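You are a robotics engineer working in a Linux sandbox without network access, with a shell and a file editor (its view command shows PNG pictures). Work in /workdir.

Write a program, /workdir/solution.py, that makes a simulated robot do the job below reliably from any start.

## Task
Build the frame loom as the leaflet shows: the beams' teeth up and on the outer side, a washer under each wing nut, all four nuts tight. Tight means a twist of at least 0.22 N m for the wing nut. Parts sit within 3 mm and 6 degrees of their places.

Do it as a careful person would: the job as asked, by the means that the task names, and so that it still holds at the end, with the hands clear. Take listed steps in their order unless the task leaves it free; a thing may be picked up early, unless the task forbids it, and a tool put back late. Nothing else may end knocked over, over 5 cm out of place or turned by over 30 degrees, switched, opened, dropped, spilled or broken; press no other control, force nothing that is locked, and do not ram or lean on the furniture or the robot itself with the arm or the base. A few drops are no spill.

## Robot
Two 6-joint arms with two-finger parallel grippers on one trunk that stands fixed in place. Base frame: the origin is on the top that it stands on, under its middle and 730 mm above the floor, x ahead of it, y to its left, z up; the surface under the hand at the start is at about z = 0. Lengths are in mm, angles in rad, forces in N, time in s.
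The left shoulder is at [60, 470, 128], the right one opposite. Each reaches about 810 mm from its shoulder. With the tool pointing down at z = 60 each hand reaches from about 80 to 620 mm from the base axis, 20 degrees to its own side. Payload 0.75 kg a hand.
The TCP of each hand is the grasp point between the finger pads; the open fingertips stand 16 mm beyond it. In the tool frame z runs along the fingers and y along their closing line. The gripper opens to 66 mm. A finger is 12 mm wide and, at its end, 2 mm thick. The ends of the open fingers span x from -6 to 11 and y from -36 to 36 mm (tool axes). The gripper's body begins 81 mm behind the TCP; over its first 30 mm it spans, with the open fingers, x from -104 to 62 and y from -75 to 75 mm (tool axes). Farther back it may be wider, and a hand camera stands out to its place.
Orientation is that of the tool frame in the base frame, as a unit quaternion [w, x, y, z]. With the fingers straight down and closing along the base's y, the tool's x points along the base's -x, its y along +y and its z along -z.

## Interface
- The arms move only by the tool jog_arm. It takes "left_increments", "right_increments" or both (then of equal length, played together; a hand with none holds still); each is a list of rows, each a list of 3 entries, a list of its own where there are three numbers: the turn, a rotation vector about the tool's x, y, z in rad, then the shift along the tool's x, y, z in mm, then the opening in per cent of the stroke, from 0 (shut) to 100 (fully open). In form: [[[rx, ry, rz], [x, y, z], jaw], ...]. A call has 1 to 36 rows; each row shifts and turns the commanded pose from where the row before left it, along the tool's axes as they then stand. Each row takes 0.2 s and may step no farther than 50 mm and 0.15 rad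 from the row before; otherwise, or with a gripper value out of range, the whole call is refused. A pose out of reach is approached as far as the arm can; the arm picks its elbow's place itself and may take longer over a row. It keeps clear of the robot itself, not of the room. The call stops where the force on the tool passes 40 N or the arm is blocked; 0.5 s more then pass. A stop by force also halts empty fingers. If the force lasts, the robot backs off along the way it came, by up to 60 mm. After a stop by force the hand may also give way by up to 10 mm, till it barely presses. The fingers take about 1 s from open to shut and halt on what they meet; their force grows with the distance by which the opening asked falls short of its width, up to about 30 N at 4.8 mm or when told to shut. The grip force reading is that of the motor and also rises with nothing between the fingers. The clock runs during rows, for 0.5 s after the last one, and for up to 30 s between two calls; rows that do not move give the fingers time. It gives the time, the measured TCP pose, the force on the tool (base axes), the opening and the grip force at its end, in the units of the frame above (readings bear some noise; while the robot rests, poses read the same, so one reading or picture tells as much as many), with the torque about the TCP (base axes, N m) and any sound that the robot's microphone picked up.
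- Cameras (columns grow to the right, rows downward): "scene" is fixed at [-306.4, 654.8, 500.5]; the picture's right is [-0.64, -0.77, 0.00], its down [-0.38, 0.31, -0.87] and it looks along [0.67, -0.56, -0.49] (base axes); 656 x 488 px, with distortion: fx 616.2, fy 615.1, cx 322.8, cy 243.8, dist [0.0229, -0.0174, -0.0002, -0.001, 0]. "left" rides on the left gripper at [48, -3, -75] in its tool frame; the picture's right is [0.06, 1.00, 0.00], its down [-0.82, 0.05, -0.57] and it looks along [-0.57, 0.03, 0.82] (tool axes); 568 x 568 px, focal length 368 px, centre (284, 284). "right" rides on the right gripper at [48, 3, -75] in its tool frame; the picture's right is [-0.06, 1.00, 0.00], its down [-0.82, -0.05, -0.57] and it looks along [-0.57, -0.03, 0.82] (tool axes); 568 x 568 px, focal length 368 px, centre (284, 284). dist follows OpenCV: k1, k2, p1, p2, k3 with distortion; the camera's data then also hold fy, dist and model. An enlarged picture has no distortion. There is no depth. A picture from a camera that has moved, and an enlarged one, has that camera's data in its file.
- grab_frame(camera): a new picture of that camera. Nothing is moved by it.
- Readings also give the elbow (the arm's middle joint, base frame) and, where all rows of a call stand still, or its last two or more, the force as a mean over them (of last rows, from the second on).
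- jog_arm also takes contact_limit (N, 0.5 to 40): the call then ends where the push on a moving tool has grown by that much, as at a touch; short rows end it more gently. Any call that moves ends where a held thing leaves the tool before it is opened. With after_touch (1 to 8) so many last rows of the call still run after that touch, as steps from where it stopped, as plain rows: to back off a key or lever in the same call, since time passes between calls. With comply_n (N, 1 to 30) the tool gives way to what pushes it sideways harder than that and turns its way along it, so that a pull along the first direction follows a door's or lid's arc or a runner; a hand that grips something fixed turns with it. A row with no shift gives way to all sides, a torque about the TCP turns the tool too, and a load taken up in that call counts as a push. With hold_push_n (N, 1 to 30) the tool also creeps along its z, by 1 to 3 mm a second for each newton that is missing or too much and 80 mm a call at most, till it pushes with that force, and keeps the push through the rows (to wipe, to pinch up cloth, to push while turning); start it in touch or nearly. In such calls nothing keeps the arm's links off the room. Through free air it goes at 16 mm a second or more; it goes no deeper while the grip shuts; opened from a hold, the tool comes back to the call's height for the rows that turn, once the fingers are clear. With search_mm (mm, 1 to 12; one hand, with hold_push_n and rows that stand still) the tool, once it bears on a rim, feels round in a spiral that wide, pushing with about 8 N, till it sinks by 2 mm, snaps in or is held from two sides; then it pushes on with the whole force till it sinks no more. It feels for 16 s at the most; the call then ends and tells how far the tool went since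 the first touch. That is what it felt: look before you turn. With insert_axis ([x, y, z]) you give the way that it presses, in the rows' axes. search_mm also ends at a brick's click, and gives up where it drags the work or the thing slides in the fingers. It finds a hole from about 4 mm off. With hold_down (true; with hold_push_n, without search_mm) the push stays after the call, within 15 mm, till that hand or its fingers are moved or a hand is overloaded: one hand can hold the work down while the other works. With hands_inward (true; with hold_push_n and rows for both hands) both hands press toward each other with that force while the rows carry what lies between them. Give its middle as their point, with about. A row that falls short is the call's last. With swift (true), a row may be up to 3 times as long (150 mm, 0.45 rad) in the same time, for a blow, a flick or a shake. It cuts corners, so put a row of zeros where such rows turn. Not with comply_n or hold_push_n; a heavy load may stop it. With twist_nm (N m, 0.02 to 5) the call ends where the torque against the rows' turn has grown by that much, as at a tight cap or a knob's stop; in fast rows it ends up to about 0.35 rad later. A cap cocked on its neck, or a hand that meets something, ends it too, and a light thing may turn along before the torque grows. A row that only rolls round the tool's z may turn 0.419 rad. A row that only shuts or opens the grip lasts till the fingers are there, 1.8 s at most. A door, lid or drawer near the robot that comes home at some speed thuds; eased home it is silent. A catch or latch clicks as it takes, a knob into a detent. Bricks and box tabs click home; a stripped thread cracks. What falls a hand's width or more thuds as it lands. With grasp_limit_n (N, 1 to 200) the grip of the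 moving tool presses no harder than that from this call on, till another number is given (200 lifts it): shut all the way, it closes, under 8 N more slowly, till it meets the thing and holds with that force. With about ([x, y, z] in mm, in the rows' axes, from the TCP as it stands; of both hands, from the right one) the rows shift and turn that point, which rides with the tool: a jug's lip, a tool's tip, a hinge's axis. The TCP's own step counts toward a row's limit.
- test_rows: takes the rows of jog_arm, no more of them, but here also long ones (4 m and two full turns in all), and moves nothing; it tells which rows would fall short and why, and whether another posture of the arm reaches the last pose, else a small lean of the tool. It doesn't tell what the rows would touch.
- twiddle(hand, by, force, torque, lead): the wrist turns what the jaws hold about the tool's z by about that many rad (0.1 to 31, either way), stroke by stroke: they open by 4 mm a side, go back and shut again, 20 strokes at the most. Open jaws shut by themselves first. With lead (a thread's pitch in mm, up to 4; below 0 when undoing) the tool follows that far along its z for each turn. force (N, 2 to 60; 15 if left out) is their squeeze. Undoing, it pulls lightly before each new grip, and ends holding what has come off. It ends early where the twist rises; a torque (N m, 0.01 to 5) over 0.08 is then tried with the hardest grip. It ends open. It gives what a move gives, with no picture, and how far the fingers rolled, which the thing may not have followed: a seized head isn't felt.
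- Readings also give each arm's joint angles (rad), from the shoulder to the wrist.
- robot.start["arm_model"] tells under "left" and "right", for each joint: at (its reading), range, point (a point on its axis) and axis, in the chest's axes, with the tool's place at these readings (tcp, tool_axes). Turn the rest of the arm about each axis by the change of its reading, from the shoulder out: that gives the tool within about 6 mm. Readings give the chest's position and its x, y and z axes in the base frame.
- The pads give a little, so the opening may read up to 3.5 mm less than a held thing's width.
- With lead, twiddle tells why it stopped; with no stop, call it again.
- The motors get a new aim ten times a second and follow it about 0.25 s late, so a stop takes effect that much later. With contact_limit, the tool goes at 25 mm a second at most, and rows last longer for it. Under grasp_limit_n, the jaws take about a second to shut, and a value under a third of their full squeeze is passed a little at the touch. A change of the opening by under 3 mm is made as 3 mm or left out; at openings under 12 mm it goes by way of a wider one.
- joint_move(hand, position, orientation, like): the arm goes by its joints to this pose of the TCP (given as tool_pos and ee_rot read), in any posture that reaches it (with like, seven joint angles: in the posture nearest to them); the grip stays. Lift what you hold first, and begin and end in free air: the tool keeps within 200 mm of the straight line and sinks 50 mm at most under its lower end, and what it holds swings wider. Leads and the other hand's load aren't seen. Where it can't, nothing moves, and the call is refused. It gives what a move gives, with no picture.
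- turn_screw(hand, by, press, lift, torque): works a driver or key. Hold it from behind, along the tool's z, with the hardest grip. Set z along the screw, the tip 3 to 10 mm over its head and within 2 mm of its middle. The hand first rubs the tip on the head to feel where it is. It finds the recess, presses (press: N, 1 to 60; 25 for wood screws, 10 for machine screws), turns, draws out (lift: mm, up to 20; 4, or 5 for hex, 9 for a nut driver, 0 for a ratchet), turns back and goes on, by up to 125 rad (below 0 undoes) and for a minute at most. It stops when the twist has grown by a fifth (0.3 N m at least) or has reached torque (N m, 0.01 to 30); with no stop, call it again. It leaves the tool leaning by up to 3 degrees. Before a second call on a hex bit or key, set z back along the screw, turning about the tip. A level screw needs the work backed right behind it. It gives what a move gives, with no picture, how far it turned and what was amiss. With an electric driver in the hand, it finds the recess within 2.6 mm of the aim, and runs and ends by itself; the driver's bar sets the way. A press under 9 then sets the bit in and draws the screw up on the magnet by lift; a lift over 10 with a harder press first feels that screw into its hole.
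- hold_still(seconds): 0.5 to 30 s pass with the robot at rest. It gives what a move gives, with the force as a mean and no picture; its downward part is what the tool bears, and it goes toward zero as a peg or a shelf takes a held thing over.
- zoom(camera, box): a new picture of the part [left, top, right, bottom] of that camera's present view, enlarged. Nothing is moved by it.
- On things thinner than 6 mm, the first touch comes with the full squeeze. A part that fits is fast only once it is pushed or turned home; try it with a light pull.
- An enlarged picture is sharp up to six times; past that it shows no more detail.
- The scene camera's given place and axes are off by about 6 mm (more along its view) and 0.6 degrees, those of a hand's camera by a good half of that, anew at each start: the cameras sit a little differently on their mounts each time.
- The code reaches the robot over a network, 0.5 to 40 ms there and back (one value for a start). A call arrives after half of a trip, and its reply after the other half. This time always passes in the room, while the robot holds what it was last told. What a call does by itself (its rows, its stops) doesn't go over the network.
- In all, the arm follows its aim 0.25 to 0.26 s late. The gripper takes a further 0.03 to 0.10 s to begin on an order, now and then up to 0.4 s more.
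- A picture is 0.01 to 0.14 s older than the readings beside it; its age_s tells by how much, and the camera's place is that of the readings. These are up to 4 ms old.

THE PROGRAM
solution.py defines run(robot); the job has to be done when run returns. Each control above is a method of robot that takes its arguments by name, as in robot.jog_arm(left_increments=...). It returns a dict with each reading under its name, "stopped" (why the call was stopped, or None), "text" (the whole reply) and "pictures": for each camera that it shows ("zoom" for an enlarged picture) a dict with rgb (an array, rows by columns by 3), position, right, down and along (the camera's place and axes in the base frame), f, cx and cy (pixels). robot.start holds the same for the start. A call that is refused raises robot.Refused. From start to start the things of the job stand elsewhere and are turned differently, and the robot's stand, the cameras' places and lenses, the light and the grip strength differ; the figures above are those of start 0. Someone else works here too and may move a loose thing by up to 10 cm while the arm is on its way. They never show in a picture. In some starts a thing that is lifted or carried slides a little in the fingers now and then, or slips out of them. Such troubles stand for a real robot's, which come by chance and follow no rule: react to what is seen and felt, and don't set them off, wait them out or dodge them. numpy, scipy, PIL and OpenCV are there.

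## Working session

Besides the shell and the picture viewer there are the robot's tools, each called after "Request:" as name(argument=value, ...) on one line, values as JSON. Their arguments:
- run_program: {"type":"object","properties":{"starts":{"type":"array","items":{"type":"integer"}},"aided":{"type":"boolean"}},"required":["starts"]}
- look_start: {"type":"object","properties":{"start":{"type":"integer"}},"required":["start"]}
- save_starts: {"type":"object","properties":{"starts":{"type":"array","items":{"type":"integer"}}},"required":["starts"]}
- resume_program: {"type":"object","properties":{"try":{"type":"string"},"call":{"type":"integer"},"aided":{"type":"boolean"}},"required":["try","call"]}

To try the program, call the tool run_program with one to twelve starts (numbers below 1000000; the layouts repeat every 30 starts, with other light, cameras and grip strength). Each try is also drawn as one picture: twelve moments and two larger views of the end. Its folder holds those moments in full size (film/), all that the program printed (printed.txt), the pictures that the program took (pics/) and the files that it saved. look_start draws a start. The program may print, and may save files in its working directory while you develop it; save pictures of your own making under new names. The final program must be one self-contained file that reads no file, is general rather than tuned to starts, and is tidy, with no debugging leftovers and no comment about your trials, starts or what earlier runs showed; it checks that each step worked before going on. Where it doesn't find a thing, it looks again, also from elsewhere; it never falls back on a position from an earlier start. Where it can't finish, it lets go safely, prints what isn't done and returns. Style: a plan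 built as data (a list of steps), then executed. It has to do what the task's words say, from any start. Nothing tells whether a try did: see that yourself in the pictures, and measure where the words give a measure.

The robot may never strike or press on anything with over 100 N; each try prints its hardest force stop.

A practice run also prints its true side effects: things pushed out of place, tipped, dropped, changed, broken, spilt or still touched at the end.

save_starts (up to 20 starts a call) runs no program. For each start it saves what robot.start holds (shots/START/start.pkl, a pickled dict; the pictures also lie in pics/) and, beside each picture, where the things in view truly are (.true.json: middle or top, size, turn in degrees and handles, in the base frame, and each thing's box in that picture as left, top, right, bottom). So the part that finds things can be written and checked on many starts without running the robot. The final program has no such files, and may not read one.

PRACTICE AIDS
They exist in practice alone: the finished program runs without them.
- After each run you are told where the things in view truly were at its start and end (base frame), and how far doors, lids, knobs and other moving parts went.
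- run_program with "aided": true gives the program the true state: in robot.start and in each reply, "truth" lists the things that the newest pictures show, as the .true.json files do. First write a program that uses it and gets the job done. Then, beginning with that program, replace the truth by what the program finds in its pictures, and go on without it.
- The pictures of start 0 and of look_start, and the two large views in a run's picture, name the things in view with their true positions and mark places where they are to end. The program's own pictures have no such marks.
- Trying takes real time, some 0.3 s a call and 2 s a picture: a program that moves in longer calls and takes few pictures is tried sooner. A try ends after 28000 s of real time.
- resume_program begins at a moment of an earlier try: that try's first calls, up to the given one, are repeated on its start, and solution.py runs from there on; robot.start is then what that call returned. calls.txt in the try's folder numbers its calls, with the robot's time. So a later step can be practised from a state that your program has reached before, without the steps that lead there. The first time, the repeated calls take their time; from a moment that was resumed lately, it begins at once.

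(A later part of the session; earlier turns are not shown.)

```bash
cd /workdir && cat src/30_vision.py
```

```text
# ---------------------------------------------------------------- pictures

# hue (degrees), saturation and log brightness, all against the table's grey
ANY = (-9, 9)
COLOURS = {WOOD: ((-68, -46), (0.26, 0.72), ANY), BRASS: ((-100, -58), (0.62, 9), ANY),
           BEAM: ((-45, -22), (0.30, 0.9), ANY), RED: ((-20, 0), (0.40, 9), ANY),
           BLUE: ((118, 168), (0.13, 9), ANY), CAP: ((-50, -22), (0.22, 0.6), (-9, -0.2)),
           STEEL: (None, (-9, 0.22), (-0.45, 9)), TOOTH: (None, (-9, 0.27), (-0.35, 9)),
           DARK: (None, (-9, 0.3), (-9, -0.5)), SLATE: (None, (-9, 0.12), (-9, -0.3)),
           PAPER: (None, (-9, 0.22), (0.1, 9)), SHINY: (None, (-9, 0.22), (-0.6, 9)),
           HOLE: (None, ANY, ANY), BORE: (None, ANY, ANY)}
HUED = np.array([COLOURS[stuff][0] is not None for stuff in range(len(COLOURS))])


def within(x, span, soft):
    return np.clip(np.minimum(x - span[0], span[1] - x) / soft + 0.5, 0, 1)


def like(colours, stuff):
    hue, saturation, light = colours
    hues, saturations, lights = COLOURS[stuff]
    score = within(saturation, saturations, 0.1) * within(light, lights, 0.2)
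    return score if hues is None else score * within(hue, hues, 6)


class View:
    """A picture, the pose T of its camera, and the pixels that the fingers block."""

    def __init__(self, picture, grey):
        self.rgb, self.T = picture['rgb'], None
        self.f, self.c = float(picture['f']), np.array([picture['cx'], picture['cy']]) - 0.5
        self.size = np.array(self.rgb.shape[1::-1])
        self.cache, self.blocked = {}, np.zeros(self.rgb.shape[:2], bool)
        self.grey = self.table_grey(grey)

    def table_grey(self, usual):
        L = np.log(cv2.resize(self.rgb, None, fx=0.125, fy=0.125, interpolation=cv2.INTER_AREA) + 6.0).reshape(-1, 3)
        if usual is None:
            return np.median(L[(np.ptp(L, axis=1) < 0.25) & (L.mean(1) > np.log(70))], 0)
        light = (L - usual).mean(1)
        plain = light[(np.ptp(L - usual, axis=1) < 0.045) & (abs(light - 0.05) < 0.33)]
        return usual + np.median(np.r_[plain, np.zeros(len(L) // 25)])

    def smooth(self, sigma):
        if sigma not in self.cache:
            self.cache[sigma] = cv2.GaussianBlur(self.rgb.astype(np.float32), (0, 0), sigma)
        return self.cache[sigma]

    def pixels(self, points):
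        local = (points - self.T[:3, 3]) @ self.T[:3, :3]
        return local[..., :2] / np.maximum(local[..., 2:], 1.0) * self.f + self.c, local[..., 2]

    def ground(self, pixels, z):
        """Where the rays of these pixels meet the level z."""
        xy = (np.asarray(pixels, float) - self.c) / self.f
        rays = np.concatenate([xy, np.ones_like(xy[..., :1])], -1) @ self.T[:3, :3].T
        return self.T[:3, 3] + rays * (z - self.T[2, 3]) / np.minimum(rays[..., 2:], -0.02)

    def colours(self, rgb):
        L = np.log(rgb + 6) - self.grey.astype(np.float32)
        u, v = L[..., 0] - L[..., 1], L[..., 2] - L[..., 1]
        return deg(np.arctan2(v, u)), np.hypot(u, v), L.mean(-1)

    def likeness(self, stuff):
        if 'colours' not in self.cache:
            self.cache['colours'] = self.colours(self.smooth(1.2))
        if ('like', stuff) not in self.cache:
            score = like(self.cache['colours'], stuff)
            if stuff == SHINY:
                width = int(12 * self.f / self.T[2, 3]) | 1
                rise = cv2.morphologyEx(self.cache['colours'][2], cv2.MORPH_TOPHAT, np.ones((width, width)))
                score *= within(rise, (0.2, 9), 0.15)
            self.cache['like', stuff] = score.astype(np.float32)
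        return self.cache['like', stuff]

    def scale(self, point):
        """Pixels to the millimetre at this point."""
        return self.f / max(20.0, self.pixels(point)[1])

    def cover(self, shape, T, mm):
        """The pixels that the shape covers, with a rim."""
        width = int(2 * mm * self.scale(apply(T, shape.middle))) | 1
        return cv2.dilate((self.paint(shape, T) >= 0).astype(np.uint8), np.ones((width, width))) > 0

    def paint(self, shape, T, project=None, size=None):
        """A picture of the shape's stuffs, with -1 beside it."""
        canvas = np.full((self.size if size is None else size)[::-1], -1, np.int16)
        for i in np.argsort(-norm(apply(T, shape.middles) - self.T[:3, 3], axis=1)):
            at, depth = (project or self.pixels)(apply(T, shape.corners[i]))
            if depth.min() > 1:
                hull = cv2.convexHull((np.clip(at, -3e4, 3e4) * 8).round().astype(np.int32))
                cv2.fillConvexPoly(canvas, hull, int(shape.stuffs[i]), shift=3)
        return canvas


def find_edges(view, shape, T, reach, blockers, spacing=4.0):
    """Looks along the normals of the shape's contour for the edges in the picture."""
    eye = apply(inv(T), view.T[:3, 3])
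    X, out, shows = shape.outline(eye)
    W = apply(T, X)
    at, depth = view.pixels(W)
    along = view.pixels(W + 0.1 * shape.t @ T[:3, :3].T)[0] - at
    dense = np.where(shape.kind == EDGE, 1.0, 2.0)
    k = np.nonzero(shows & (depth > 15) & (at > 3).all(1) & (at < view.size - 4).all(1)
                   & (shape.lot < norm(along, axis=1) * 10 * shape.length * dense / spacing))[0]
    k = k[~view.blocked[at[k, 1].round().astype(int), at[k, 0].round().astype(int)]]
    beside, others = X[k] + 0.3 * out[k], shape.owner[k, None] != np.arange(len(shape.stuffs))
    alike = others & (shape.stuff[k, None] == shape.stuffs)
    k = k[~shape.hides(eye, beside, others, -0.1) & ~shape.hides(eye, 2 * beside - eye, alike, -0.1)]
    for other, place in blockers:
        k = k[~other.hides(apply(inv(place), view.T[:3, 3]), apply(inv(place), W[k] + 0.5 * EZ))]
    if len(k) == 0:
        return None
    W, at, stuff, along = W[k], at[k], shape.stuff[k], unit(along[k])
    normal = along[:, ::-1] * [1, -1]
    normal *= np.sign(dot(normal, view.pixels(W + 0.1 * out[k] @ T[:3, :3].T)[0] - at))[:, None]
    pitch = 1.0 if reach < 16 else 2.0
    n = int(np.ceil(reach / pitch)) + 3
    steps = np.arange(-n, n + 1) * pitch
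    line = at[:, None] + steps[None, :, None] * normal[:, None]
    profile = sum(cv2.remap(view.smooth(0.7 * pitch), (line + s * along[:, None]).astype(np.float32), None,
                            cv2.INTER_LINEAR, borderMode=cv2.BORDER_REPLICATE) for s in (-1.3, 0, 1.3)) / 3
    colours = view.colours(profile)
    change = (profile[:, 2:] - profile[:, :-2]) / np.exp(view.grey).astype(np.float32)
    light = change.mean(-1)
    slope = np.sqrt(dot(change, change) - 2.6 * light ** 2)
    inside = np.zeros(profile.shape[:2])
    for s in np.unique(stuff):
        inside[stuff == s] = like([c[stuff == s] for c in colours], s)
    strength = slope[:, 2:-2]
    peak = (strength >= slope[:, 1:-3]) & (strength > slope[:, 3:-1])
    score = peak * strength ** 2 / (strength ** 2 + 0.07 ** 2) * np.maximum(inside[:, 1:-5], inside[:, :-6])
    score *= 1 - 0.9 * HUED[stuff, None] * np.minimum(inside[:, 5:-1], inside[:, 6:])
    score *= (stuff != HOLE)[:, None] | (light[:, 2:-2] < 0)
    best = (score * (0.3 + strength) * np.exp(-(steps[3:-3] / reach) ** 2)).argmax(1)
    rows = np.arange(len(k))
    a, b, c = (slope[rows, best + j] for j in (1, 2, 3))
    offset = steps[best + 3] + pitch * np.clip(0.5 * (a - c) / np.minimum(a - 2 * b + c, -1e-9), -0.5, 0.5)
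    weight = np.where(score[rows, best] > 0.2, score[rows, best], 0)
    return dict(k=k, X=X[k], normal=normal, found=at + offset[:, None] * normal, weight=weight, view=view,
                leeway=np.maximum(1.5, 0.3 * view.f / depth[k]))


def misses(edges, T):
    """Pixel misses along the normals, and their slopes against a nudge of T."""
    view, normal = edges['view'], edges['normal']
    W = apply(T, edges['X'])
    at, depth = view.pixels(W)
    slope = np.c_[normal, -dot(normal, at - view.c) / view.f] * (view.f / depth)[:, None] @ view.T[:3, :3].T
    return dot(edges['found'] - at, normal), np.hstack([slope, np.cross(W - T[:3, 3], slope)])


class Fit:
    """The pose near guess (covariance: spread) at which the shape's contour lies on the pictures' edges."""

    def __init__(self, shape, guess, spread, views, mm, blockers=()):
        self.T, self.covariance, self.share, self.count = guess, spread, 0.0, 0
        prior = np.linalg.inv(spread)
        scale = max(view.scale(apply(guess, shape.middle)) for view in views)
        first, last = np.clip(mm * scale, 5, 80), max(3.0, 0.5 * scale)
        for reach in np.r_[np.geomspace(first, last, 2 + int(2 * np.log(max(1, first / last)))), last]:
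            self.edges = [e for e in (find_edges(view, shape, self.T, reach, blockers) for view in views) if e]
            if not self.edges:
                return
            weight, leeway = (np.concatenate([e[key] for e in self.edges]) for key in ('weight', 'leeway'))
            for soft in reach * np.array([0.6, 0.4, 0.25, 0.18]):
                miss, J = map(np.concatenate, zip(*[misses(e, self.T) for e in self.edges]))
                w = weight / (1 + (miss / np.maximum(soft, leeway / 2)) ** 2) ** 2 / max(1.0, 0.3 * reach) ** 2
                H = J.T * w @ J + prior
                self.T = nudge(self.T, np.linalg.solve(H, J.T * w @ miss + prior @ gap(self.T, guess)))
        good = (weight > 0) & (abs(miss) < leeway)
        self.covariance, self.share, self.count = np.linalg.inv(H), good.mean(), good.sum()


def spread_of(across, up, tilt, turn):
    """A pose's covariance from millimetres and degrees."""
    return np.diag(np.r_[across, across, up, rad([tilt, tilt, turn])] ** 2)


def spread_about(T, centre, mm, degrees):
    """The covariance of T if it swings about centre."""
    A = np.eye(6)
    A[:3, 3:] = np.cross(np.eye(3), T[:3, 3] - centre).T
    return A @ spread_of(mm, mm, degrees, degrees) @ A.T


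def patches(view, kind, free, level):
    """The middles of the patches of the kind's colour, largest first, with their share of its size."""
    mask = ((view.likeness(kind.stuffs[0]) > 0.5) & free).astype(np.uint8)
    mask = cv2.morphologyEx(mask, cv2.MORPH_CLOSE, np.ones((5, 5)))
    _, _, stats, middles = cv2.connectedComponentsWithStats(mask)
    sides = np.sort(np.ptp(kind.shape.tips, axis=0))
    found = []
    for area, middle in zip(stats[1:, 4], middles[1:]):
        point = view.ground(middle, level + kind.shape.middle[2])
        share = area / view.scale(point) ** 2 / (sides[1] * sides[2])
        if 0.1 < share < 2.5 and area > 25 and norm(point - view.T[:3, 3]) < 650:
            found.append((share, point))
    return sorted(found, key=lambda patch: -patch[0])


def match(view, kind, centre, free, level):
    """The likeliest poses near centre, by laying the kind's outline on its colours."""
    half, play, grain = 56, 36, kind.shape.size / 40
    steps = np.arange(-half - play, half + play) * grain
    plane = np.stack(np.meshgrid(centre[0] + steps, centre[1] + steps, centre[2]), -1)[:, :, 0]
    at = view.pixels(plane)[0].astype(np.float32)
    layers = {stuff: cv2.remap((view.likeness(stuff) - 0.4) * free, at, None, cv2.INTER_LINEAR)
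              for stuff in kind.stuffs}

    def project(points):
        pixels, depth = view.pixels(points)
        return (view.ground(pixels, centre[2]) - centre)[:, :2] / grain + half, depth

    peaks = []
    for rest in kind.rests:
        ring = []
        for yaw in np.arange(0, kind.period, rad(5 if kind.shape.size > 50 else 15)):
            T = flat(centre[0], centre[1], yaw, level) @ rest
            stencil = view.paint(kind.shape, T, project, (2 * half, 2 * half))
            score = sum(cv2.matchTemplate(layer, (stencil == stuff).astype(np.float32), cv2.TM_CCORR)
                        for stuff, layer in layers.items())
            _, best, _, (i, j) = cv2.minMaxLoc(score)
            ring.append((best, shift((i - play) * grain, (j - play) * grain) @ T))
        peaks += [peak for i, peak in enumerate(ring)
                  if peak[0] >= max(ring[i - 1][0], ring[(i + 1) % len(ring)][0])]
    peaks.sort(key=lambda peak: -peak[0])
    return [T for score, T in peaks[:4] if score > 0.85 * peaks[0][0] > 0]


def filling(view, kind, T, free):
    """How much of the thing shows in the picture, and how much of that has the right colour."""
    painted = view.paint(kind.shape, T)
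    whole = view.paint(kind.shape, T, lambda points: (view.pixels(points)[0] / 4 + 200, view.pixels(points)[1]),
                       (540, 540))
    shows = (painted == kind.stuffs[0]) & free
    if not shows.any():
        return 0.0, 0.0
    return shows.sum() / max(shows.sum(), 16 * (whole == kind.stuffs[0]).sum()), view.likeness(kind.stuffs[0])[shows].mean()
```

```bash
cd /workdir && cat src/40_arm.py src/50_bench.py
```

```text
# ---------------------------------------------------------------- arms

LIMITS = np.array([[-2.5, -1.6, 0.5, -1.9, 0.12, -3.0], [2.5, 1.2, 3.0, 1.9, 2.15, 3.0]])
LINKS = [(0, 0, 0), (0, 0, 0), (59.55, 0, 300), (0, 0, 200), (0, 0, 100), (0, 0, 199.8)]
UPPER, FORE, HAND = np.hypot(59.55, 300), 300.0, 199.8
STROKE = 66.0
# how far off the base, the joint zeros, the camera mount and the sag of three joints may be
DOUBTS = np.r_[6, 6, 3, 0.012, 0.012, 0.02, rad([2, 2, 2, 4, 3, 4]), 4, 4, 4, [0.006] * 3, [0.01] * 3]


class Stopped(Exception):
    """A move ended before its last row."""


def chain(q):
    """The joints' poses, from the shoulder; the last one is the tool's."""
    R, p, joints = np.eye(3), np.zeros(3), []
    for angle, link, turn in zip(q, LINKS, (rot_z, rot_y, rot_y, rot_z, rot_y, rot_z)):
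        p = p + R @ link
        R = R @ turn(angle)
        joints.append(pose(R, p))
    return joints


def forward(q):
    return chain(q)[-1]


def sagging(q):
    """How the joints give under the arm's weight, for each of the three sag figures."""
    fore = np.sin(q[1] + q[2])
    return np.eye(6)[:, [1, 2, 4]] * [(np.sin(q[1] + 0.2) + fore) / 2, fore, np.sin(q[1] + q[2] + q[4])]


def backward(T):
    """The joint angles for a pose of the tool; beyond reach the elbow is straight."""
    x, y, z = T[:3, 3] - HAND * T[:3, 2]
    cosine = np.clip((x * x + y * y + z * z - UPPER ** 2 - FORE ** 2) / (2 * UPPER * FORE), -1, 1)
    bend, kink = np.arccos(cosine), np.arctan2(LINKS[2][0], LINKS[2][2])
    waist = np.arctan2(y, x)
    lean = np.arctan2(np.hypot(x, y), z) - np.arctan2(FORE * np.sin(bend), UPPER + FORE * cosine) - kink
    M = (rot_z(waist) @ rot_y(lean + bend + kink)).T @ T[:3, :3]
    return np.array([waist, lean, bend + kink, np.arctan2(M[1, 2], M[0, 2]),
                     np.arccos(np.clip(M[2, 2], -1, 1)), np.arctan2(M[2, 1], -M[2, 0])])


def from_quaternion(wxyz):
    w, v = wxyz[0], np.array(wxyz[1:])
    return rot(unit(v) * 2 * np.arctan2(norm(v), w))


def camera_pose(picture):
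    u, _, v = np.linalg.svd(np.array([picture['right'], picture['down'], picture['along']]).T)
    return pose(u @ v, picture['position'])


def turning(axes, centres, point):
    return np.c_[np.cross(axes, point - centres), axes].T


def between(A, B, pace, turn=0.12):
    """Poses along the straight way from A to B."""
    step = gap(A, B)
    n = int(max(1, np.ceil(norm(step[:3]) / pace), np.ceil(norm(step[3:]) / turn)))
    return [nudge(A, step * i / n) for i in range(1, n + 1)]


def joint_steps(a, b, pace):
    """Joint angles from a to b, so that the tool moves by about pace at a time."""
    n = int(max(norm(forward(a)[:3, 3] - forward(b)[:3, 3]) / pace, abs(b - a).max() * 280 / pace)) + 1
    return [a + (b - a) * i / n for i in range(1, n + 1)]


class Arm:
    """Moves one arm. Poses are true ones, as far as the calibration in self.errors tells."""

    def __init__(self, robot, side):
        self.robot, self.side = robot, side
        start = robot.start
        self.shoulder = shift(*np.add(start['arm_model'][side]['point'][1], start['chest position']))
        hand = 1 if side == 'left' else -1
        self.given_mount = pose(rot_z(rad(90 - 3.43 * hand)) @ rot_x(rad(-35.07)), (48, -2.88 * hand, -74.7))
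        self.errors, self.calibrated, self.skews, self.grey = np.zeros(len(DOUBTS)), False, [], None
        self.lens = {key: start['pictures'][side][key] for key in ('f', 'cx')}
        self.note(start)
        self.aim, self.bias, self.way = self.q.copy(), np.zeros(6), np.zeros(6)
        self.jaw, self.held, self.width = STROKE, None, 0.0

    def note(self, reply):
        self.read = pose(from_quaternion(reply[self.side + '_ee_rot']), reply[self.side + '_tool_pos'])
        self.q = self.joints_of(self.read)
        self.opening, self.twist = reply[self.side + '_opening'], -self.read[:3, 2] @ reply[self.side + '_torque']

    def joints_of(self, read):
        return backward(inv(self.shoulder) @ read)

    @property
    def base(self):
        return nudge(self.shoulder, self.errors[:6])

    @property
    def mount(self):
        return nudge(self.given_mount, self.errors[12:18])

    @property
    def T(self):
        return self.tool_at(self.q)

    def offsets(self, q):
        return self.errors[6:12] + sagging(q) @ self.errors[18:]

    def tool_at(self, q):
        return self.base @ forward(q + self.offsets(q))

    def slopes(self, q, point):
        """How each joint shifts and turns what is at this point."""
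        joints = self.base @ np.array(chain(q + self.offsets(q)))
        return turning(joints[range(6), :3, [2, 1, 1, 2, 1, 2]], joints[:, :3, 3], point)

    def solve(self, T):
        """The joint readings at which the tool truly stands at T, or None."""
        true = backward(inv(self.base) @ T)
        q = true - self.offsets(true - self.offsets(true))
        return q if ((q > LIMITS[0]) & (q < LIMITS[1])).all() else None

    @staticmethod
    def friction(q):
        """How far each joint trails its aim while it moves."""
        load = (np.sin(q[1] + 0.2) + np.sin(q[1] + q[2])) / 2
        return rad([0.2, 0.15 + 0.5 * load, 0.33, 0.08, 0.05, 0.25])

    def send(self, aims, jaws, **options):
        """Plays one row for each of the aims, which are joint angles."""
        last, rows = forward(self.aim), []
        for aim, jaw in zip(aims, jaws):
            T = forward(aim)
            for part in between(last, T, 49, 0.148):
                step = inv(last) @ part
                rows.append([rot_log(step[:3, :3]).tolist(), step[:3, 3].tolist(), 100 * jaw / STROKE])
                last = part
        self.aim, self.jaw = aims[-1], jaws[-1]
        self.play(rows, **options)

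    def play(self, rows, **options):
        for i in range(0, len(rows), 36):
            reply = self.robot.jog_arm(**{self.side + '_increments': rows[i:i + 36]}, **options)
            self.note(reply)
            if reply['stopped']:
                self.aim, self.way = self.q.copy(), np.zeros(6)
                raise Stopped(reply['stopped'])

    def follow(self, path, jaw=None, learn=True):
        """Runs through joint angles, leading each joint by its friction."""
        before = self.q
        heading, aims = np.zeros(6), []
        for q, last in zip(path, [before] + path[:-1]):
            heading = np.clip(heading + (q - last) / rad(0.06), -1, 1)
            aims.append(q + self.bias + heading * self.friction(q))
        self.way = heading
        self.send(aims, [self.jaw if jaw is None else jaw] * len(aims))
        if learn:
            moved = np.clip((self.q - before) / rad(0.1), -1, 1) if len(path) == 1 else heading
            band = self.friction(self.q)
            lag = self.aim - self.q
            self.bias = np.where(abs(moved) == 1, lag - moved * band,
                                 np.clip(self.bias, lag - 0.7 * band, lag + 0.7 * band))

    def line(self, T, pace=30.0, jaw=None, learn=True):
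        path = [self.solve(P) for P in between(self.T, T, pace)]
        if any(q is None for q in path):
            raise Stopped('the way leads out of reach')
        self.follow(path, jaw, learn)

    def creep(self, T, point, pace=4.0):
        """A short, exact step of the tool's point: the wrist makes up for big joints that would have to turn back."""
        weights = np.array([1, 1, 0.5, 25, 25, 80])
        miss = gap(self.T @ shift(*point), T @ shift(*point))
        slopes = self.slopes(self.q, apply(self.T, point))
        free, sinking = np.ones(6, bool), np.linalg.solve(slopes, np.eye(6)[2] * miss[2])
        for _ in range(4):
            step = np.linalg.lstsq(slopes * free * weights[:, None], miss * weights, rcond=None)[0] * free
            free[:3] &= ((step * self.way >= 0) | (step * sinking > rad(0.15) ** 2))[:3]
        way = np.where(abs(step) > rad(0.02), np.sign(step), self.way)
        wound = self.aim + (way - self.way) * self.friction(self.q)
        self.way, n = way, int(norm(miss[:3]) / pace) + 1
        self.send([wound + step * min(i, n) / n for i in range(1, n + 3)], [self.jaw] * (n + 2))
        note('  creep', miss * [1, 1, 1, 57.3, 57.3, 57.3], '->', gap(self.T @ shift(*point), T @ shift(*point)) * [1, 1, 1, 57.3, 57.3, 57.3], 'lag', deg(self.aim - self.q), way.astype(int))

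    def swing(self, q, pace=40.0, jaw=None):
        """Goes to the joint angles q with all joints turning evenly."""
        self.follow(joint_steps(self.q, q, pace), jaw)

    def settle(self):
        """Takes the lead off the joints, which would else sink slowly on."""
        self.way = np.zeros(6)
        self.send([np.r_[(self.q + self.bias)[:5], self.aim[5]]], [self.jaw])

    def trim(self, T):
        """Eases the hand toward T, but for its roll, where it works in one place for long."""
        q = self.solve(T)
        if q is not None and norm(apply(T, 16 * EZ) - apply(self.T, 16 * EZ)) > 1:
            self.send([self.aim + 0.6 * (q - self.q) * (np.arange(6) < 5)], [self.jaw])

    def roll(self, angle, pace=0.4, **options):
        """Turns the last joint alone."""
        n = int(abs(angle) / pace) + 1
        self.aim = self.aim + angle * np.eye(6)[5]
        self.play([[[0, 0, angle / n], [0, 0, 0], 100 * self.jaw / STROKE]] * n, **options)

    def rest(self):
        self.send([self.aim], [self.jaw])

    def grip(self, jaw, **options):
        self.send([self.aim], [jaw], **options)

    def look(self, points=None, rim=0.0):
        """A picture from the hand's camera, enlarged round the points if there are any."""
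        if points is None:
            picture = self.robot.grab_frame(camera=self.side)['pictures'][self.side]
        else:
            local = apply(inv(self.T @ self.mount), points)
            at = local[:, :2] / np.maximum(local[:, 2:], 1) * self.lens['f'] + self.lens['cx']
            at = np.clip(at, 0, 2 * self.lens['cx'])
            half = np.ptp(at, axis=0).max() / 2 + 8 + rim * self.lens['f'] / max(60, local[:, 2].mean())
            half = np.clip(half, 50, self.lens['cx'])
            middle = np.clip((at.min(0) + at.max(0)) / 2, half, 2 * self.lens['cx'] - half)
            box = np.r_[middle - half, middle + half].round().astype(int).tolist()
            picture = self.robot.zoom(camera=self.side, box=box)['pictures']['zoom']
        read = camera_pose(picture) @ inv(self.given_mount)
        self.skews.append(read[:3, 3] - self.read[:3, 3])
        view = View(picture, self.grey)
        view.q, view.opening = self.joints_of(shift(*-np.median(self.skews, 0)) @ read), self.opening
        self.grey = view.grey if self.grey is None else self.grey
        return self.place(view)

    def place(self, view):
        """Gives the view its camera's pose by the present calibration, and masks the fingers."""
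        view.tool = self.tool_at(view.q)
        view.T = view.tool @ self.mount
        fingers = view.paint(hand_shape(round(view.opening), False), view.tool) >= 0
        width = int((1.2 if self.calibrated else 7) * view.f / 100) * 2 + 1
        view.blocked = cv2.dilate(fingers.astype(np.uint8), np.ones((width, width))) > 0
        return view


class Sight:
    """A thing's pose as a hand's camera saw it; the thing None stands for that hand's fingertips."""

    def __init__(self, arm, view, thing, T, covariance):
        self.arm, self.q, self.thing, self.seen = arm, view.q, thing, inv(view.T) @ T
        self.weight = np.linalg.inv(np.linalg.cholesky(covariance))

    def miss(self):
        """The weighted miss, and its slopes against the arm's errors."""
        arm = self.arm
        tool = arm.tool_at(self.q) if self.thing else np.eye(4)
        camera = tool @ arm.mount
        seen, target = (camera @ self.seen, self.thing.T) if self.thing else (camera @ self.seen @ PAD, PAD)
        at = seen[:3, 3]
        swing = arm.slopes(self.q, at) * bool(self.thing)
        slopes = np.c_[np.c_[np.eye(6, 3), turning(np.eye(3), arm.base[:3, 3], at)] * bool(self.thing), swing,
                       np.eye(6, 3) @ tool[:3, :3], turning(tool[:3, :3].T, camera[:3, 3], at), swing @ sagging(self.q)]
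        return self.weight @ gap(target, seen), self.weight @ slopes * DOUBTS


def calibrate(sights):
    """Fits the arms' errors, and the places of the things, to all the sights."""
    arms = list(dict.fromkeys(sight.arm for sight in sights))
    things = list(dict.fromkeys(sight.thing for sight in sights if sight.thing))
    n, slide = len(DOUBTS), np.eye(6)[:, [0, 1, 5]] * [50, 50, 0.2]
    for turn in range(6):
        miss, J = np.zeros((len(sights), 6)), np.zeros((len(sights), 6, n * len(arms) + 3 * len(things)))
        for i, sight in enumerate(sights):
            miss[i], J[i, :, n * arms.index(sight.arm):][:, :n] = sight.miss()
            if sight.thing:
                J[i, :, n * len(arms) + 3 * things.index(sight.thing):][:, :3] = -sight.weight @ slide
        J, sizes = J.reshape(miss.size, -1), norm(miss, axis=1)
        trust = 1 / (1 + (turn > 1) * (sizes / max(6, 2.5 * np.median(sizes))) ** 4)
        x = np.concatenate([arm.errors / DOUBTS for arm in arms] + [np.zeros(3 * len(things))])
        weighted = J.T * np.repeat(trust, 6)
        step = -np.linalg.solve(weighted @ J + np.eye(len(x)), weighted @ miss.ravel() + x)
        for arm, change in zip(arms, step[:n * len(arms)].reshape(-1, n)):
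            arm.errors = arm.errors + change * DOUBTS
        for thing, change in zip(things, step[n * len(arms):].reshape(-1, 3)):
            thing.local = nudge(thing.local, slide @ change)
    return sizes


# ---------------------------------------------------------------- what lies on the bench

FLOOR = (90, -330), (610, 520)


class Thing:
    """A thing whose pose is kept relative to its parent: the table (None), a hand or the frame."""

    def __init__(self, kind, T):
        self.kind, self.shape, self.parent, self.local, self.lost = kind, kind.shape, None, T, False

    @property
    def T(self):
        return self.local if self.parent is None else self.parent.T @ self.local

    @property
    def middle(self):
        return apply(self.T, self.shape.middle)

    @property
    def upright(self):
        return self.T[2, 2] > 0.8

    @property
    def known(self):
        return not (self.lost or getattr(self.parent, 'lost', False))

    def attach(self, parent, T):
        self.parent, self.local = parent, T if parent is None else inv(parent.T) @ T

    def footprints(self):
        return [outline_of(apply(self.T, points))
                for points in (self.shape.corners if self.kind is STAND else [self.shape.tips])]


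def outline_of(points, rim=0.0):
    """The convex outline of the points on the table, with a rim."""
    around = rim * np.array([rot_z(a)[0, :2] for a in np.arange(8) * np.pi / 4])
    return cv2.convexHull((points[:, None, :2] + around).reshape(-1, 2).astype(np.float32))[:, 0]


def levelled(T):
    return flat(T[0, 3], T[1, 3], yaw_of(T))


def squared(T):
    """The orientation of T, turned the least so that its steepest axis is plumb."""
    steepest = T[:3, np.argmax(abs(T[2, :3]))]
    axis = np.cross(steepest * np.sign(steepest[2]), EZ)
    return rot(unit(axis) * np.arcsin(norm(axis))) @ T[:3, :3]


class Bench:
    """Finds the things and keeps track of them."""

    def __init__(self):
        self.things, self.sights = [Thing(STAND, np.eye(4))], []

    def all(self, kind):
        return [thing for thing in self.things if thing.kind is kind]

    def missing(self, kind):
        return kind.count - sum(not thing.lost for thing in self.all(kind))

    def blockers(self, but):
        return [(thing.shape, thing.T) for thing in self.things if thing is not but and thing.known]

    def floor_plan(self, skip, reserved):
        """A function that tells how far points are from the things, the reserved outlines and the border."""
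        corner, free = np.array(FLOOR[0]), np.zeros(np.ptp(FLOOR, axis=0)[::-1] // 2, np.uint8)
        free[1:-1, 1:-1] = 1
        for outline in [o for thing in self.things if thing is not skip for o in thing.footprints()] + list(reserved):
            cv2.fillConvexPoly(free, ((outline - corner) / 2).round().astype(np.int32), 0)
        distances = 2 * cv2.distanceTransform(free, cv2.DIST_L2, 5)

        def spare(points):
            i = np.clip((points[..., :2] - corner) / 2, 0, np.array(free.shape[::-1]) - 1).round().astype(int)
            return distances[i[..., 1], i[..., 0]]

        return spare

    def clearance(self, shape, T, skip=(), most=15.0):
        """How near the shape at T comes to the things, up to most."""
        centre, skin = apply(T, shape.middle), None
        for thing in self.things:
            if thing in skip or norm(thing.middle - centre) > shape.size + thing.shape.size + most:
                continue
            to_thing = inv(thing.T) @ T
            most = thing.shape.distance(apply(to_thing, shape.skin), most)
            most = shape.distance(apply(inv(to_thing), thing.shape.skin), max(most, 0)) if most > 0 else most
            if most <= 0:
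                break
        return most

    def unexplained(self, view, but=None, through=(BOARD,)):
        free = ~view.blocked
        for thing in self.things:
            if thing is not but and thing.known and thing.kind not in through:
                free &= ~view.cover(thing.shape, thing.T, 4 if thing.shape.size > 150 else 2)
        return free

    def level_at(self, kind, view, pixel):
        """The height at which a thing lies that shows at this pixel."""
        levels = [0.0]
        for thing in self.things:
            if kind.shape.size < 50 and thing.known and thing.kind in (FRAME, BOARD, WARP_BEAM):
                for corners in thing.shape.corners:
                    top = apply(thing.T, corners)
                    point = view.ground(pixel, top[:, 2].max() + kind.shape.middle[2])
                    if np.ptp(corners, axis=0)[:2].min() > 20 and cv2.pointPolygonTest(outline_of(top), point[:2], False) > 0:
                        across = apply(inv(thing.T), view.ground(pixel, 17))[0]
                        railed = kind is WASHER and thing.kind is BOARD and abs(abs(across) - 32) < 9
                        levels.append(top[:, 2].max() + 8 * railed)
        return max(levels)

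    def detect(self, view, kind, spread, free, blockers=()):
        """Fits of the kind to the patches of its colour."""
        free, fits = free.copy(), []
        for _, point in patches(view, kind, free, 0)[:kind.count + 3]:
            if any(kind.shape.distance(apply(inv(f.T), [point]), 8) < 8 for f in fits):
                continue
            pixel = view.pixels(point)[0]
            level = self.level_at(kind, view, pixel)
            point = view.ground(pixel, level + kind.shape.middle[2])
            tries = [Fit(kind.shape, T, spread(T), [view], kind.shape.size / 10 + 1, blockers)
                     for T in match(view, kind, point, free, level)]
            for f in sorted(tries, key=lambda f: -f.count * f.share)[:1]:
                f.shows, f.fill = filling(view, kind, f.T, free)
                TRACE.append((kind.name, f.share, f.shows, f.fill, f.count, apply(f.T, kind.shape.middle), view, f.T))
                if f.share > 0.5 and f.shows > 0.45 and f.fill > 0.55:
                    fits.append(f)
                    free &= ~view.cover(kind.shape, f.T, 2)
        return fits

    def sight_fingers(self, arm, views):
        """In the mean of many pictures the fingers stand out against an even ground."""
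        mean = sum(view.rgb.astype(np.float32) for view in views) / len(views)
        view = View(dict(rgb=mean, f=views[0].f, cx=views[0].c[0] + 0.5, cy=views[0].c[1] + 0.5), arm.grey)
        view.q, view.opening = views[0].q, views[0].opening
        arm.place(view).blocked[:] = False
        spread = spread_about(view.tool, view.T[:3, 3], 4, 0.4)
        f = Fit(hand_shape(view.opening, False, 0.5), view.tool, spread, [view], 8)
        TRACE.append(('finger', f.share))
        if f.share > 0.7:
            self.sights.append(Sight(arm, view, None, f.T, spread_of(0.1, 0.15, 0.5, 0.5)))
            calibrate(self.sights)
            arm.calibrated = True

    def sight_marks(self, arm, view, kinds):
        """Calibrates the arm further on those big things of which there is only one."""
        def spread(T):
            return spread_about(T, view.T[:3, 3], 8, 4)

        for kind in kinds:
            arm.place(view)
            known = self.all(kind)
            settled = len({id(sight.q) for sight in self.sights if sight.arm is arm and sight.thing}) > 2
            fits = [Fit(kind.shape, thing.T, spread(thing.T), [view], 14) for thing in known]
            fits = [f for f in fits if f.share > 0.6 and f.count > 60]
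            if not fits and not (known and settled):
                fits = self.detect(view, kind, spread, self.unexplained(view, *known))
            for f in fits[:1]:
                thing = known[0] if known else Thing(kind, levelled(f.T))
                if abs(wrap(yaw_of(f.T) - yaw_of(thing.T))) > np.pi / 2:
                    f.T = f.T @ flat(0, 0, np.pi)
                if norm(gap(f.T, thing.T) / [90, 90, 90, 0.3, 0.3, 0.3]) < 1:
                    floor = spread_about(f.T, view.T[:3, 3], *((0.15, 0.03) if kind is FRAME else (0.4, 0.1)))
                    self.things += [] if known else [thing]
                    self.sights.append(Sight(arm, view, thing, f.T, f.covariance + floor))
                    calibrate(self.sights)
        view.cache.clear()

    def find_leaflet(self, views):
        """The leaflet's foot is a long border between the table and what looks white from everywhere."""
        cells = np.stack(np.meshgrid(np.arange(250, 850, 5.0), np.arange(-450, 600, 5.0), 0), -1)[:, :, 0]
        white, looks = 0, 0.5
        for view in views:
            at = view.pixels(cells)[0].astype(np.float32)
            free = (~view.blocked).astype(np.float32)
            white = white + cv2.remap(view.likeness(PAPER) * free, at, None, cv2.INTER_LINEAR)
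            looks = looks + cv2.remap(free, at, None, cv2.INTER_LINEAR)
            view.cache.clear()
        x, y = np.meshgrid(np.arange(-20, 21) * 5.0, np.arange(-52, 53) * 5.0)
        peaks = []
        for yaw in rad(np.arange(-16, 17, 2)):
            deep, wide = x * np.cos(yaw) + y * np.sin(yaw), abs(y * np.cos(yaw) - x * np.sin(yaw))
            stencil = 2 * ((deep > 0) & (deep < 25) & (wide < 210)) - ((abs(deep) < 25) & (wide < 245))
            score = cv2.matchTemplate((white / looks).astype(np.float32), stencil.astype(np.float32), cv2.TM_CCORR)
            _, best, _, (i, j) = cv2.minMaxLoc(score)
            peaks.append((best / (stencil > 0).sum(), flat(*cells[j + 52, i + 20, :2], yaw)))
        best, T = max(peaks, key=lambda peak: peak[0])
        if best > 0.15:
            f = Fit(LEAFLET.shape, T, spread_of(15, 1, 0.3, 3), views, 15, self.blockers(None))
            self.things.append(Thing(LEAFLET, f.T if f.share > 0.5 else T))
            for view in views:
                view.cache.clear()

    def gather(self, views, through=(BOARD,)):
        """Adds the things that are missing and show in these pictures, also on top of the kinds in through."""
        for kind, view in product(KINDS, views):
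            if self.missing(kind):
                free = self.unexplained(view, through=[other for other in through if other is not kind])
                for f in self.detect(view, kind, kind.spread, free, self.blockers(None))[:self.missing(kind)]:
                    if len(self.all(kind)) < kind.count:
                        self.things.append(Thing(kind, f.T))
                    else:
                        lost = [thing for thing in self.all(kind) if thing.lost]
                        thing = min(lost, key=lambda thing: norm(thing.T[:3, 3] - f.T[:3, 3]))
                        note('found', thing, gap(thing.T, f.T))
                        if kind is FRAME:
                            f.T = levelled(f.T) @ flat(0, 0, np.pi * (f.T[:3, 0] @ thing.T[:3, 0] < 0))
                        thing.attach(None, f.T)
                        thing.lost = False
                view.cache.clear()
        for board in self.all(BOARD):
            railed = list(filter(self.on_rail, self.all(WASHER)))
            if sum(apply(inv(board.T), washer.middle)[0] for washer in railed) > 0:
                board.local = board.local @ flat(0, 0, np.pi)
            for washer in railed:
                washer.local = pose(board.T[:3, :3], washer.T[:3, 3])

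    def on_rail(self, thing):
        return thing.kind is WASHER and thing.parent is None and thing.middle[2] > 12 and any(
            (abs(apply(inv(board.T), thing.middle)) < [45, 90, 30]).all() for board in self.all(BOARD))

    def doubt(self, view):
        """Marks the loose things as lost that ought to show in this picture and do not."""
        for thing in self.things:
            if thing.kind in KINDS and thing.known and thing.parent is None:
                free = self.unexplained(view, thing)
                shows, fill = filling(view, thing.kind, thing.T, free)
                if shows > 0.5 and fill < 0.65:
                    f = Fit(thing.shape, thing.T, thing.kind.spread(thing.T), [view], 8, self.blockers(thing))
                    thing.lost = f.share < 0.4
                    note('doubt', thing, shows, fill, f.share)


TRACE = []
```

```bash
cd /workdir && cat src/60_hands.py
```

```text
# ---------------------------------------------------------------- reaching and looking

# x, y (mirrored for the right arm), z; heading, pitch and roll of the hand in degrees
HIGH_STATIONS = [(326, 133, 361, 155, 30, 0), (433, 257, 311, -155, 35, 0), (326, 377, 341, -155, 30, 0),
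                 (189, 205, 312, -155, 25, 0), (176, 109, 295, 90, 15, 0), (337, 220, 325, 0, 0, 0)]
LOW_STATIONS = [(390, 190, 205, -55, 5, 10), (340, 150, 205, 60, 0, -10), (300, 230, 140, 0, -15, 0),
                (290, 110, 160, 40, 15, 15), (320, 140, 150, -25, -5, -18), (410, 240, 125, 70, 10, 0),
                (410, 230, 125, -75, 10, 0), (250, 130, 125, 20, -20, 0)]
PARKED = (260, 470, 230, 0, 0, 0)


class Trouble(Exception):
    """Something did not go as planned; the step looks again and tries anew."""


def pointing(p, yaw, pitch=0.0, roll=0.0):
    """A pose of the tool with the fingers down; at yaw 0 its camera is on the robot's side."""
    return pose(rot_z(yaw) @ np.diag([-1.0, 1, -1]) @ rot_y(pitch) @ rot_x(roll), p)


def heading(arm, point):
    return np.arctan2(point[1] - arm.shoulder[1, 3], point[0] - arm.shoulder[0, 3])


def station(arm, x, y, z, yaw, pitch, roll):
    side = 1 if arm.side == 'left' else -1
    return pointing((x, side * y, z), heading(arm, (x, side * y)) + side * rad(yaw), rad(pitch), side * rad(roll))


def strain(arm, *poses):
    """How awkward the worst of the poses is for the arm; infinite out of reach."""
    worst = 0.0
    for q in map(arm.solve, poses):
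        if q is None or q[4] < 0.3 or q[2] < 0.6:
            return np.inf
        worst = max(worst, 4 * max(0, 1.1 - q[2]) + max(0, abs(q[5]) - 2.2) + 2 * max(0, 0.7 - q[4]) + 0.5 * abs(q[3]))
    return worst


class Eyes(Bench):
    """Takes the two hands and their cameras round among the things."""

    def __init__(self, robot):
        super().__init__()
        self.robot = robot
        self.left, self.right = self.arms = Arm(robot, 'left'), Arm(robot, 'right')

    def room(self, arm, T, jaw, most):
        """How near the hand at T, and what it holds, come to the other things."""
        most = self.clearance(hand_shape(round(jaw)), T, [arm.held], most)
        return self.clearance(arm.held.shape, T @ arm.held.local, [arm.held], most) if arm.held else most

    def over(self, arm, T, height):
        """Joint angles for T lifted till all of the hand is at this height, and drawn in if need be."""
        low = min([lowest(hand_shape(STROKE), T)] + ([lowest(arm.held.shape, T @ arm.held.local)] if arm.held else []))
        inward = -rot_z(heading(arm, T[:3, 3])) @ EX
        for back in range(0, 200, 15):
            q = arm.solve(shift(*(back * inward + max(0, height - low) * EZ)) @ T)
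            if q is not None and q[2] > 0.55:
                return q
        return None

    def travel(self, arm, T, jaw=None):
        """Takes the hand to T, over whatever lies between; the other hand makes way first."""
        if norm(T[:2, 3] - station(arm, *PARKED)[:2, 3]) > 1:
            self.park(self.left if arm is self.right else self.right)
        goal = arm.solve(T)
        widest, routes = max(arm.opening, jaw or 0), []
        middle = station(arm, 340, 250, 190, 0, 0, 0)
        for height, via in ((30, []), (62, []), (85, []), (140, []), (140, [middle]), (220, [middle])):
            stops = [arm.q] + [self.over(arm, P, height) for P in (arm.T, *via, T)] + [goal]
            if all(q is not None for q in stops):
                way = [arm.tool_at(q) for a, b in zip(stops[1:], stops[2:-1]) for q in joint_steps(a, b, 20)]
                room = min(min(self.room(arm, P, widest, 14), lowest(hand_shape(STROKE), P)) for P in way)
                routes.append((room, stops))
                if room >= 14:
                    break
        if not routes:
            raise Trouble('a place is out of reach')
        room, stops = max(routes, key=lambda route: route[0])
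        note('travel', arm.side, T, 'room', room, len(routes))
        for a, b in zip(stops, stops[1:]):
            if abs(a - b).max() > 0.004:
                arm.swing(b, jaw=jaw if a is not stops[0] else None)
        if jaw is not None and arm.jaw != jaw:
            arm.grip(jaw)

    def park(self, arm):
        if norm(arm.T[:2, 3] - station(arm, *PARKED)[:2, 3]) > 60:
            self.travel(arm, station(arm, *PARKED))

    def survey(self):
        """Calibrates both arms on the things while looking round, and finds all the things."""
        views = []
        for arm in self.arms:
            arm.swing(arm.solve(station(arm, *PARKED)), jaw=STROKE)
        for arm, marks in zip(self.arms, ((FRAME, STICK, BAR), (BOARD, FRAME, STICK))):
            own = []
            for stop in HIGH_STATIONS + LOW_STATIONS:
                arm.swing(arm.solve(station(arm, *stop)))
                arm.rest()
                own.append(arm.look())
            arm.swing(arm.solve(station(arm, *PARKED)))
            self.sight_fingers(arm, own)
            for view in own:
                self.sight_marks(arm, view, marks)
            views += [(arm, view) for view in own]
        views = [arm.place(view) for arm, view in views]
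        self.find_leaflet(views)
        self.gather(views)

    def lookouts(self, point):
        """Poses from which a camera sees the table round the point, then those that take in all of it."""
        near = []
        for arm, yaw in product(self.arms, range(-150, 151, 50)):
            T = pointing((0, 0, 0), heading(arm, point) + rad(yaw), rad(20))
            T = shift(point[0], point[1]) @ T @ arm.mount @ shift(z=-270) @ inv(arm.mount)
            if strain(arm, T) < 1.5 and self.room(arm, T, STROKE, 30) >= 30:
                near.append((strain(arm, T) + abs(yaw) / 200, arm, T))
        near = [way[1:] for way in sorted(near, key=lambda way: way[0])]
        return near[:5:2] + [(arm, station(arm, *stop)) for stops in (HIGH_STATIONS, LOW_STATIONS)
                             for arm in self.arms for stop in stops]

    def review(self, arm):
        """Brings what is known up to date with a picture from where the hand is."""
        arm.rest()
        view = arm.look()
        self.doubt(view)
        self.gather([view])
        self.gather([view], (BOARD, FRAME, WARP_BEAM))

    def search(self, kind):
        """Looks round till all things of the kind are known."""
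        lost = [thing.middle for thing in self.all(kind) if thing.lost]
        for arm, T in self.lookouts(lost[0] if lost else (300, 0)):
            if not self.missing(kind):
                break
            if not arm.held:
                self.travel(arm, T, STROKE)
                self.review(arm)

    def fit(self, thing, view, guess, spread, mm):
        """Corrects the thing's pose by a picture; tells whether it was there."""
        f = Fit(thing.shape, guess, spread, [view], mm, self.blockers(thing))
        note('fit', view, thing, f)
        if f.share < 0.55 or f.count < 30:
            return False
        thing.attach(thing.parent, f.T)
        return True

    def locate(self, arm, thing):
        """Measures a thing that lies under the hand."""
        arm.rest()
        for look in range(2):
            spread = spread_of(4, 0.15 if thing.kind is WASHER else 1, 4 if thing.kind is NUT else 0.3, 5)
            if self.fit(thing, arm.look(apply(thing.T, thing.shape.tips), 6), thing.T, spread, 6):
                if thing.upright and thing.T[2, 2] > np.cos(rad(8)):
                    thing.local = pose(squared(thing.T), thing.T[:3, 3])
                return
            thing.lost, was = True, thing.T
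            if not look:
                self.review(arm)
            if thing.lost or norm(gap(was, thing.T) / [15, 15, 15, 0.6, 0.6, 9]) > 1:
                break
        raise Trouble('the %s is not where it was' % thing.kind.name)

    def locate_held(self, arm):
        """Measures how the thing lies in the fingers, in which it may have slid."""
        thing, axes = arm.held, np.kron(np.eye(2), arm.T[:3, :3])
        spin = 5 if thing.kind is NUT else 1
        deep, roll = (0.15, 1) if thing.kind is WASHER else (2, 0.5 if thing.shape.size < 50 else 0.1)
        tight = axes @ np.diag(np.r_[2, 0.4, deep, rad([roll, 4, spin])] ** 2) @ axes.T
        loose = axes @ np.diag(np.r_[8, 0.6, 4, rad([2, 15, 2 * spin])] ** 2) @ axes.T

        def glance(rim):
            return arm.look(apply(thing.T, thing.shape.tips), rim)

        if not self.fit(thing, glance(3), thing.T, tight, 3.5):
            view, was = glance(20), thing.T
            fits = [Fit(thing.shape, nudge(was, axes @ np.r_[x, 0, 0, 0, rad(pitch), 0]), loose, [view], 9)
                    for x in (0, -8, 8) for pitch in (0, -20, 20)]
            thing.attach(arm, max(fits, key=lambda f: f.share * f.count).T)
            if not self.fit(thing, glance(3), thing.T, loose, 3.5):
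                thing.attach(arm, was)
                raise Trouble('the %s does not lie well in the hand' % thing.kind.name)
        note('in hand', thing.local)


# ---------------------------------------------------------------- picking up and putting down

HOVER = 45.0
RELAY = np.array([270.0, 0, 0])


class Hold:
    """A way to take a thing: the arm, one of its kind's grips, which way round, and the hand's pitch."""

    def __init__(self, arm, thing, grip, sense, pitch):
        self.arm, self.thing, self.grip, self.sense, self.pitch = arm, thing, grip, sense, pitch
        self.jaw = grip.width + 14
        T = self.T
        self.cost = strain(arm, T, shift(z=HOVER) @ T) + abs(pitch) * 1.2

    @property
    def level(self):
        return abs(self.thing.T[2, :3] @ self.grip.axis) < (0.15 if self.grip.use == TURNING else 0.6)

    @property
    def T(self):
        place = self.thing.T
        across = self.sense * place[:3, :3] @ self.grip.axis
        down = unit(across * across[2] - EZ)
        R = np.c_[np.cross(across, down), across, down] @ rot_y(self.pitch)
        T = pose(R, apply(place, self.grip.point)) @ inv(self.grip.pad)
        floor = lowest(self.thing.shape, place) + (-1.8 if self.thing.kind is WASHER else 1.0)
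        return shift(z=max(0, floor - lowest(hand_shape(self.grip.width + 4, False), T))) @ T

    @property
    def local(self):
        return inv(self.T) @ self.thing.T


class Hands(Eyes):
    """Carries things from place to place."""

    def holds(self, arms, thing, use, pitches=(0,)):
        """The ways in which the arms reach the thing, easiest first."""
        grips = [grip for grip in thing.kind.grips[:1 if self.on_rail(thing) else None]
                 if use in (grip.use, MOVING) and abs(thing.T[2, :3] @ grip.axis) < 0.6]
        ways = [Hold(arm, thing, grip, sense, rad(pitch))
                for grip, arm, sense, pitch in product(grips, arms, (1, -1), pitches)]
        ways = [hold for hold in ways if hold.level and hold.cost < np.inf]
        return sorted(ways, key=lambda hold: hold.cost + 0.5 * hold.grip.use)

    def admits(self, T, jaw, width, skip):
        """Whether there is room for the hand to come down to T and shut there."""
        hand = hand_shape(round(jaw))
        return apply(T, hand.tips)[hand.tips[:, 2] < -60, 2].min() > 8 and all(
            self.clearance(shape, shift(z=up) @ T, skip, 3) > 1.5
            for shape, up in ((hand, 2), (hand_shape(width), 2), (hand, 20), (hand, HOVER)))

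    def fits_in(self, hold, skip=()):
        """Whether there is room for the hold, with the fingers opened a little less if need be."""
        for spare in (14, 9, 6):
            hold.jaw = hold.grip.width + spare
            if self.admits(hold.T, hold.jaw, hold.grip.width, [hold.thing, *skip]):
                return True
        return False

    def lower(self, arm, T, last=(6, 2, 0)):
        """Comes down on T in shorter and shorter steps, each of which corrects the one before."""
        arm.line(shift(z=13) @ T, 15)
        for up in last:
            arm.creep(shift(z=up) @ T, TIP)

    def pick(self, hold):
        arm, thing, width = hold.arm, hold.thing, hold.grip.width
        self.travel(arm, shift(z=HOVER) @ hold.T, min(STROKE, width + 30))
        self.locate(arm, thing)
        if not hold.level or strain(arm, hold.T) == np.inf or not self.fits_in(hold):
            raise Trouble('the %s does not lie as it seemed to' % thing.kind.name)
        arm.line(shift(z=27) @ hold.T, jaw=hold.jaw)
        self.lower(arm, hold.T)
        note('grip error', inv(hold.T) @ arm.T)
        arm.grip(0)
        note('opening', arm.opening, width)
        if not width - 4.5 < arm.opening < width + 1.5:
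            arm.grip(hold.jaw)
            arm.line(shift(z=HOVER) @ arm.T)
            raise Trouble('the fingers missed the %s' % thing.kind.name)
        local = inv(arm.T) @ thing.T
        point, across = apply(local, hold.grip.point), local[:3, :3] @ hold.grip.axis
        turn = np.cross(across, EY) * np.sign(across[1])
        thing.parent, thing.local = arm, pose(rot(turn), point * [1, 0, 1]) @ shift(*-point) @ local
        arm.held, arm.width = thing, arm.opening

    def release(self, arm, parent=None, spare=12):
        thing, arm.held = arm.held, None
        thing.attach(parent, thing.T)
        arm.settle()
        arm.grip(min(STROKE, arm.opening + spare))
        arm.line(shift(z=HOVER) @ arm.T, 20)

    def put(self, arm, place, blind=False):
        """Sets what the hand holds down at this pose; if blind, even where it cannot be made out in the fingers."""
        thing = arm.held
        self.travel(arm, shift(z=22) @ place @ inv(thing.local))
        arm.rest()
        try:
            self.locate_held(arm)
        except Trouble:
            if not blind:
                raise
            thing.lost = True
        T = place @ inv(thing.local)
        self.lower(arm, shift(z=max(0, -lowest(hand_shape(round(arm.width)), T)) - 1.2) @ T, (4, 0))
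        place = grounded(thing.shape, pose(squared(place), place[:3, 3]))
        self.release(arm)
        thing.attach(None, place)

    def berths(self, thing, attitude, near, reserved):
        """Free places for the thing in this attitude, at any yaw; those near the point and with much room first."""
        spare, shape = self.floor_plan(thing, reserved), thing.shape
        cells = np.stack(np.meshgrid(*[np.arange(*span, 12.0) for span in np.transpose(FLOOR)], 0), -1).reshape(-1, 3)
        cells = cells[spare(cells) > 20]
        places = []
        for turn in range(-180, 180, 30):
            rest = grounded(shape, pose(rot_z(rad(turn)) @ attitude) @ shift(*-shape.middle))
            room = spare(cells[:, None] + apply(rest, shape.skin[::len(shape.skin) // 60 + 1])).min(1)
            cost = norm((cells - near)[:, :2], axis=1) + 3 * np.maximum(0, 28 - room) + abs(turn) / 6
            places += [(cost[i], cells[i], rest) for i in np.nonzero(room > 13)[0]]
        for _, cell, rest in sorted(places, key=lambda place: place[0])[:900]:
            yield shift(*cell) @ rest

    def berth(self, arm, thing, local, width, attitude, near, wanted, reserved=()):
        """The best of the berths at which the arm can set the thing down, held so, and which is wanted."""
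        for place in self.berths(thing, attitude, near, reserved):
            T = place @ inv(local)
            if strain(arm, T, shift(z=HOVER) @ T) < 1.2:
                there = Thing(thing.kind, grounded(thing.shape, pose(squared(place), place[:3, 3])))
                if wanted(there) and self.admits(T, width + 12, width, [thing]):
                    return place
        return None

    def move(self, thing, near, wanted, reserved=()):
        """Takes the thing to a berth near the point; tells whether there was a way."""
        for hold in self.holds(self.arms, thing, MOVING, (0, -20, 20, -36, 36)):
            if hold.cost < 3.5 and self.fits_in(hold):
                place = self.berth(hold.arm, thing, hold.local, hold.grip.width, squared(thing.T), near, wanted, reserved)
                if place is not None:
                    note('MOVE', thing, hold.arm.side, thing.middle, '->', place)
                    self.pick(hold)
                    self.put(hold.arm, place)
                    return True
        return False

    def slants(self, thing, skip=()):
        """Holds of a thing on its side with the hand leaning over its top, so that it can be stood up."""
        ways = self.holds(self.arms, thing, TURNING, (-36, -29, 29, 36))
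        ways = [hold for hold in ways if hold.T[:3, 2] @ thing.T[:3, 2] < 0 and hold.cost < 2.2]
        for hold in sorted(ways, key=lambda hold: hold.cost - abs(hold.pitch) * 3):
            if self.fits_in(hold, skip):
                yield hold

    def stand_up(self, thing, near, wanted):
        """Sets a thing that lies on its side upright near the point; tells whether there was a way."""
        for hold in self.slants(thing):
            local = hold.local
            attitude = (pointing((0, 0, 0), 0, -np.sign(hold.pitch) * rad(36)) @ local)[:3, :3]
            if attitude[2, 2] > np.cos(rad(26 if thing.kind is NUT else 20)):
                place = self.berth(hold.arm, thing, local, hold.grip.width, attitude, near, wanted)
                if place is not None:
                    note('STAND', thing, hold.arm.side, deg(hold.pitch), deg(np.arccos(attitude[2, 2])), thing.middle, '->', place)
                    self.pick(hold)
                    self.put(hold.arm, place)
                    return True
        return False

    def empty(self, arm):
        """Lifts the hand clear after a mishap, and sets down what it may still hold."""
        thing = arm.held
        arm.settle()
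        if thing and (thing.kind is FRAME or abs(arm.opening - arm.width) > 5):
            thing.attach(None, grounded(thing.shape, thing.T))
            arm.held, thing.lost = None, True
        if not arm.held:
            arm.grip(np.clip(arm.opening + 12, 26, STROKE))
        arm.swing(self.over(arm, arm.T, min(lowest(hand_shape(STROKE), arm.T) + 40, 75)), 15)
        if arm.held:
            place = self.berth(arm, thing, thing.local, round(arm.width), squared(thing.T), thing.middle, lambda _: True)
            if place is None:
                raise Trouble('there is no room to set the %s down' % thing.kind.name)
            self.put(arm, place, blind=True)
```

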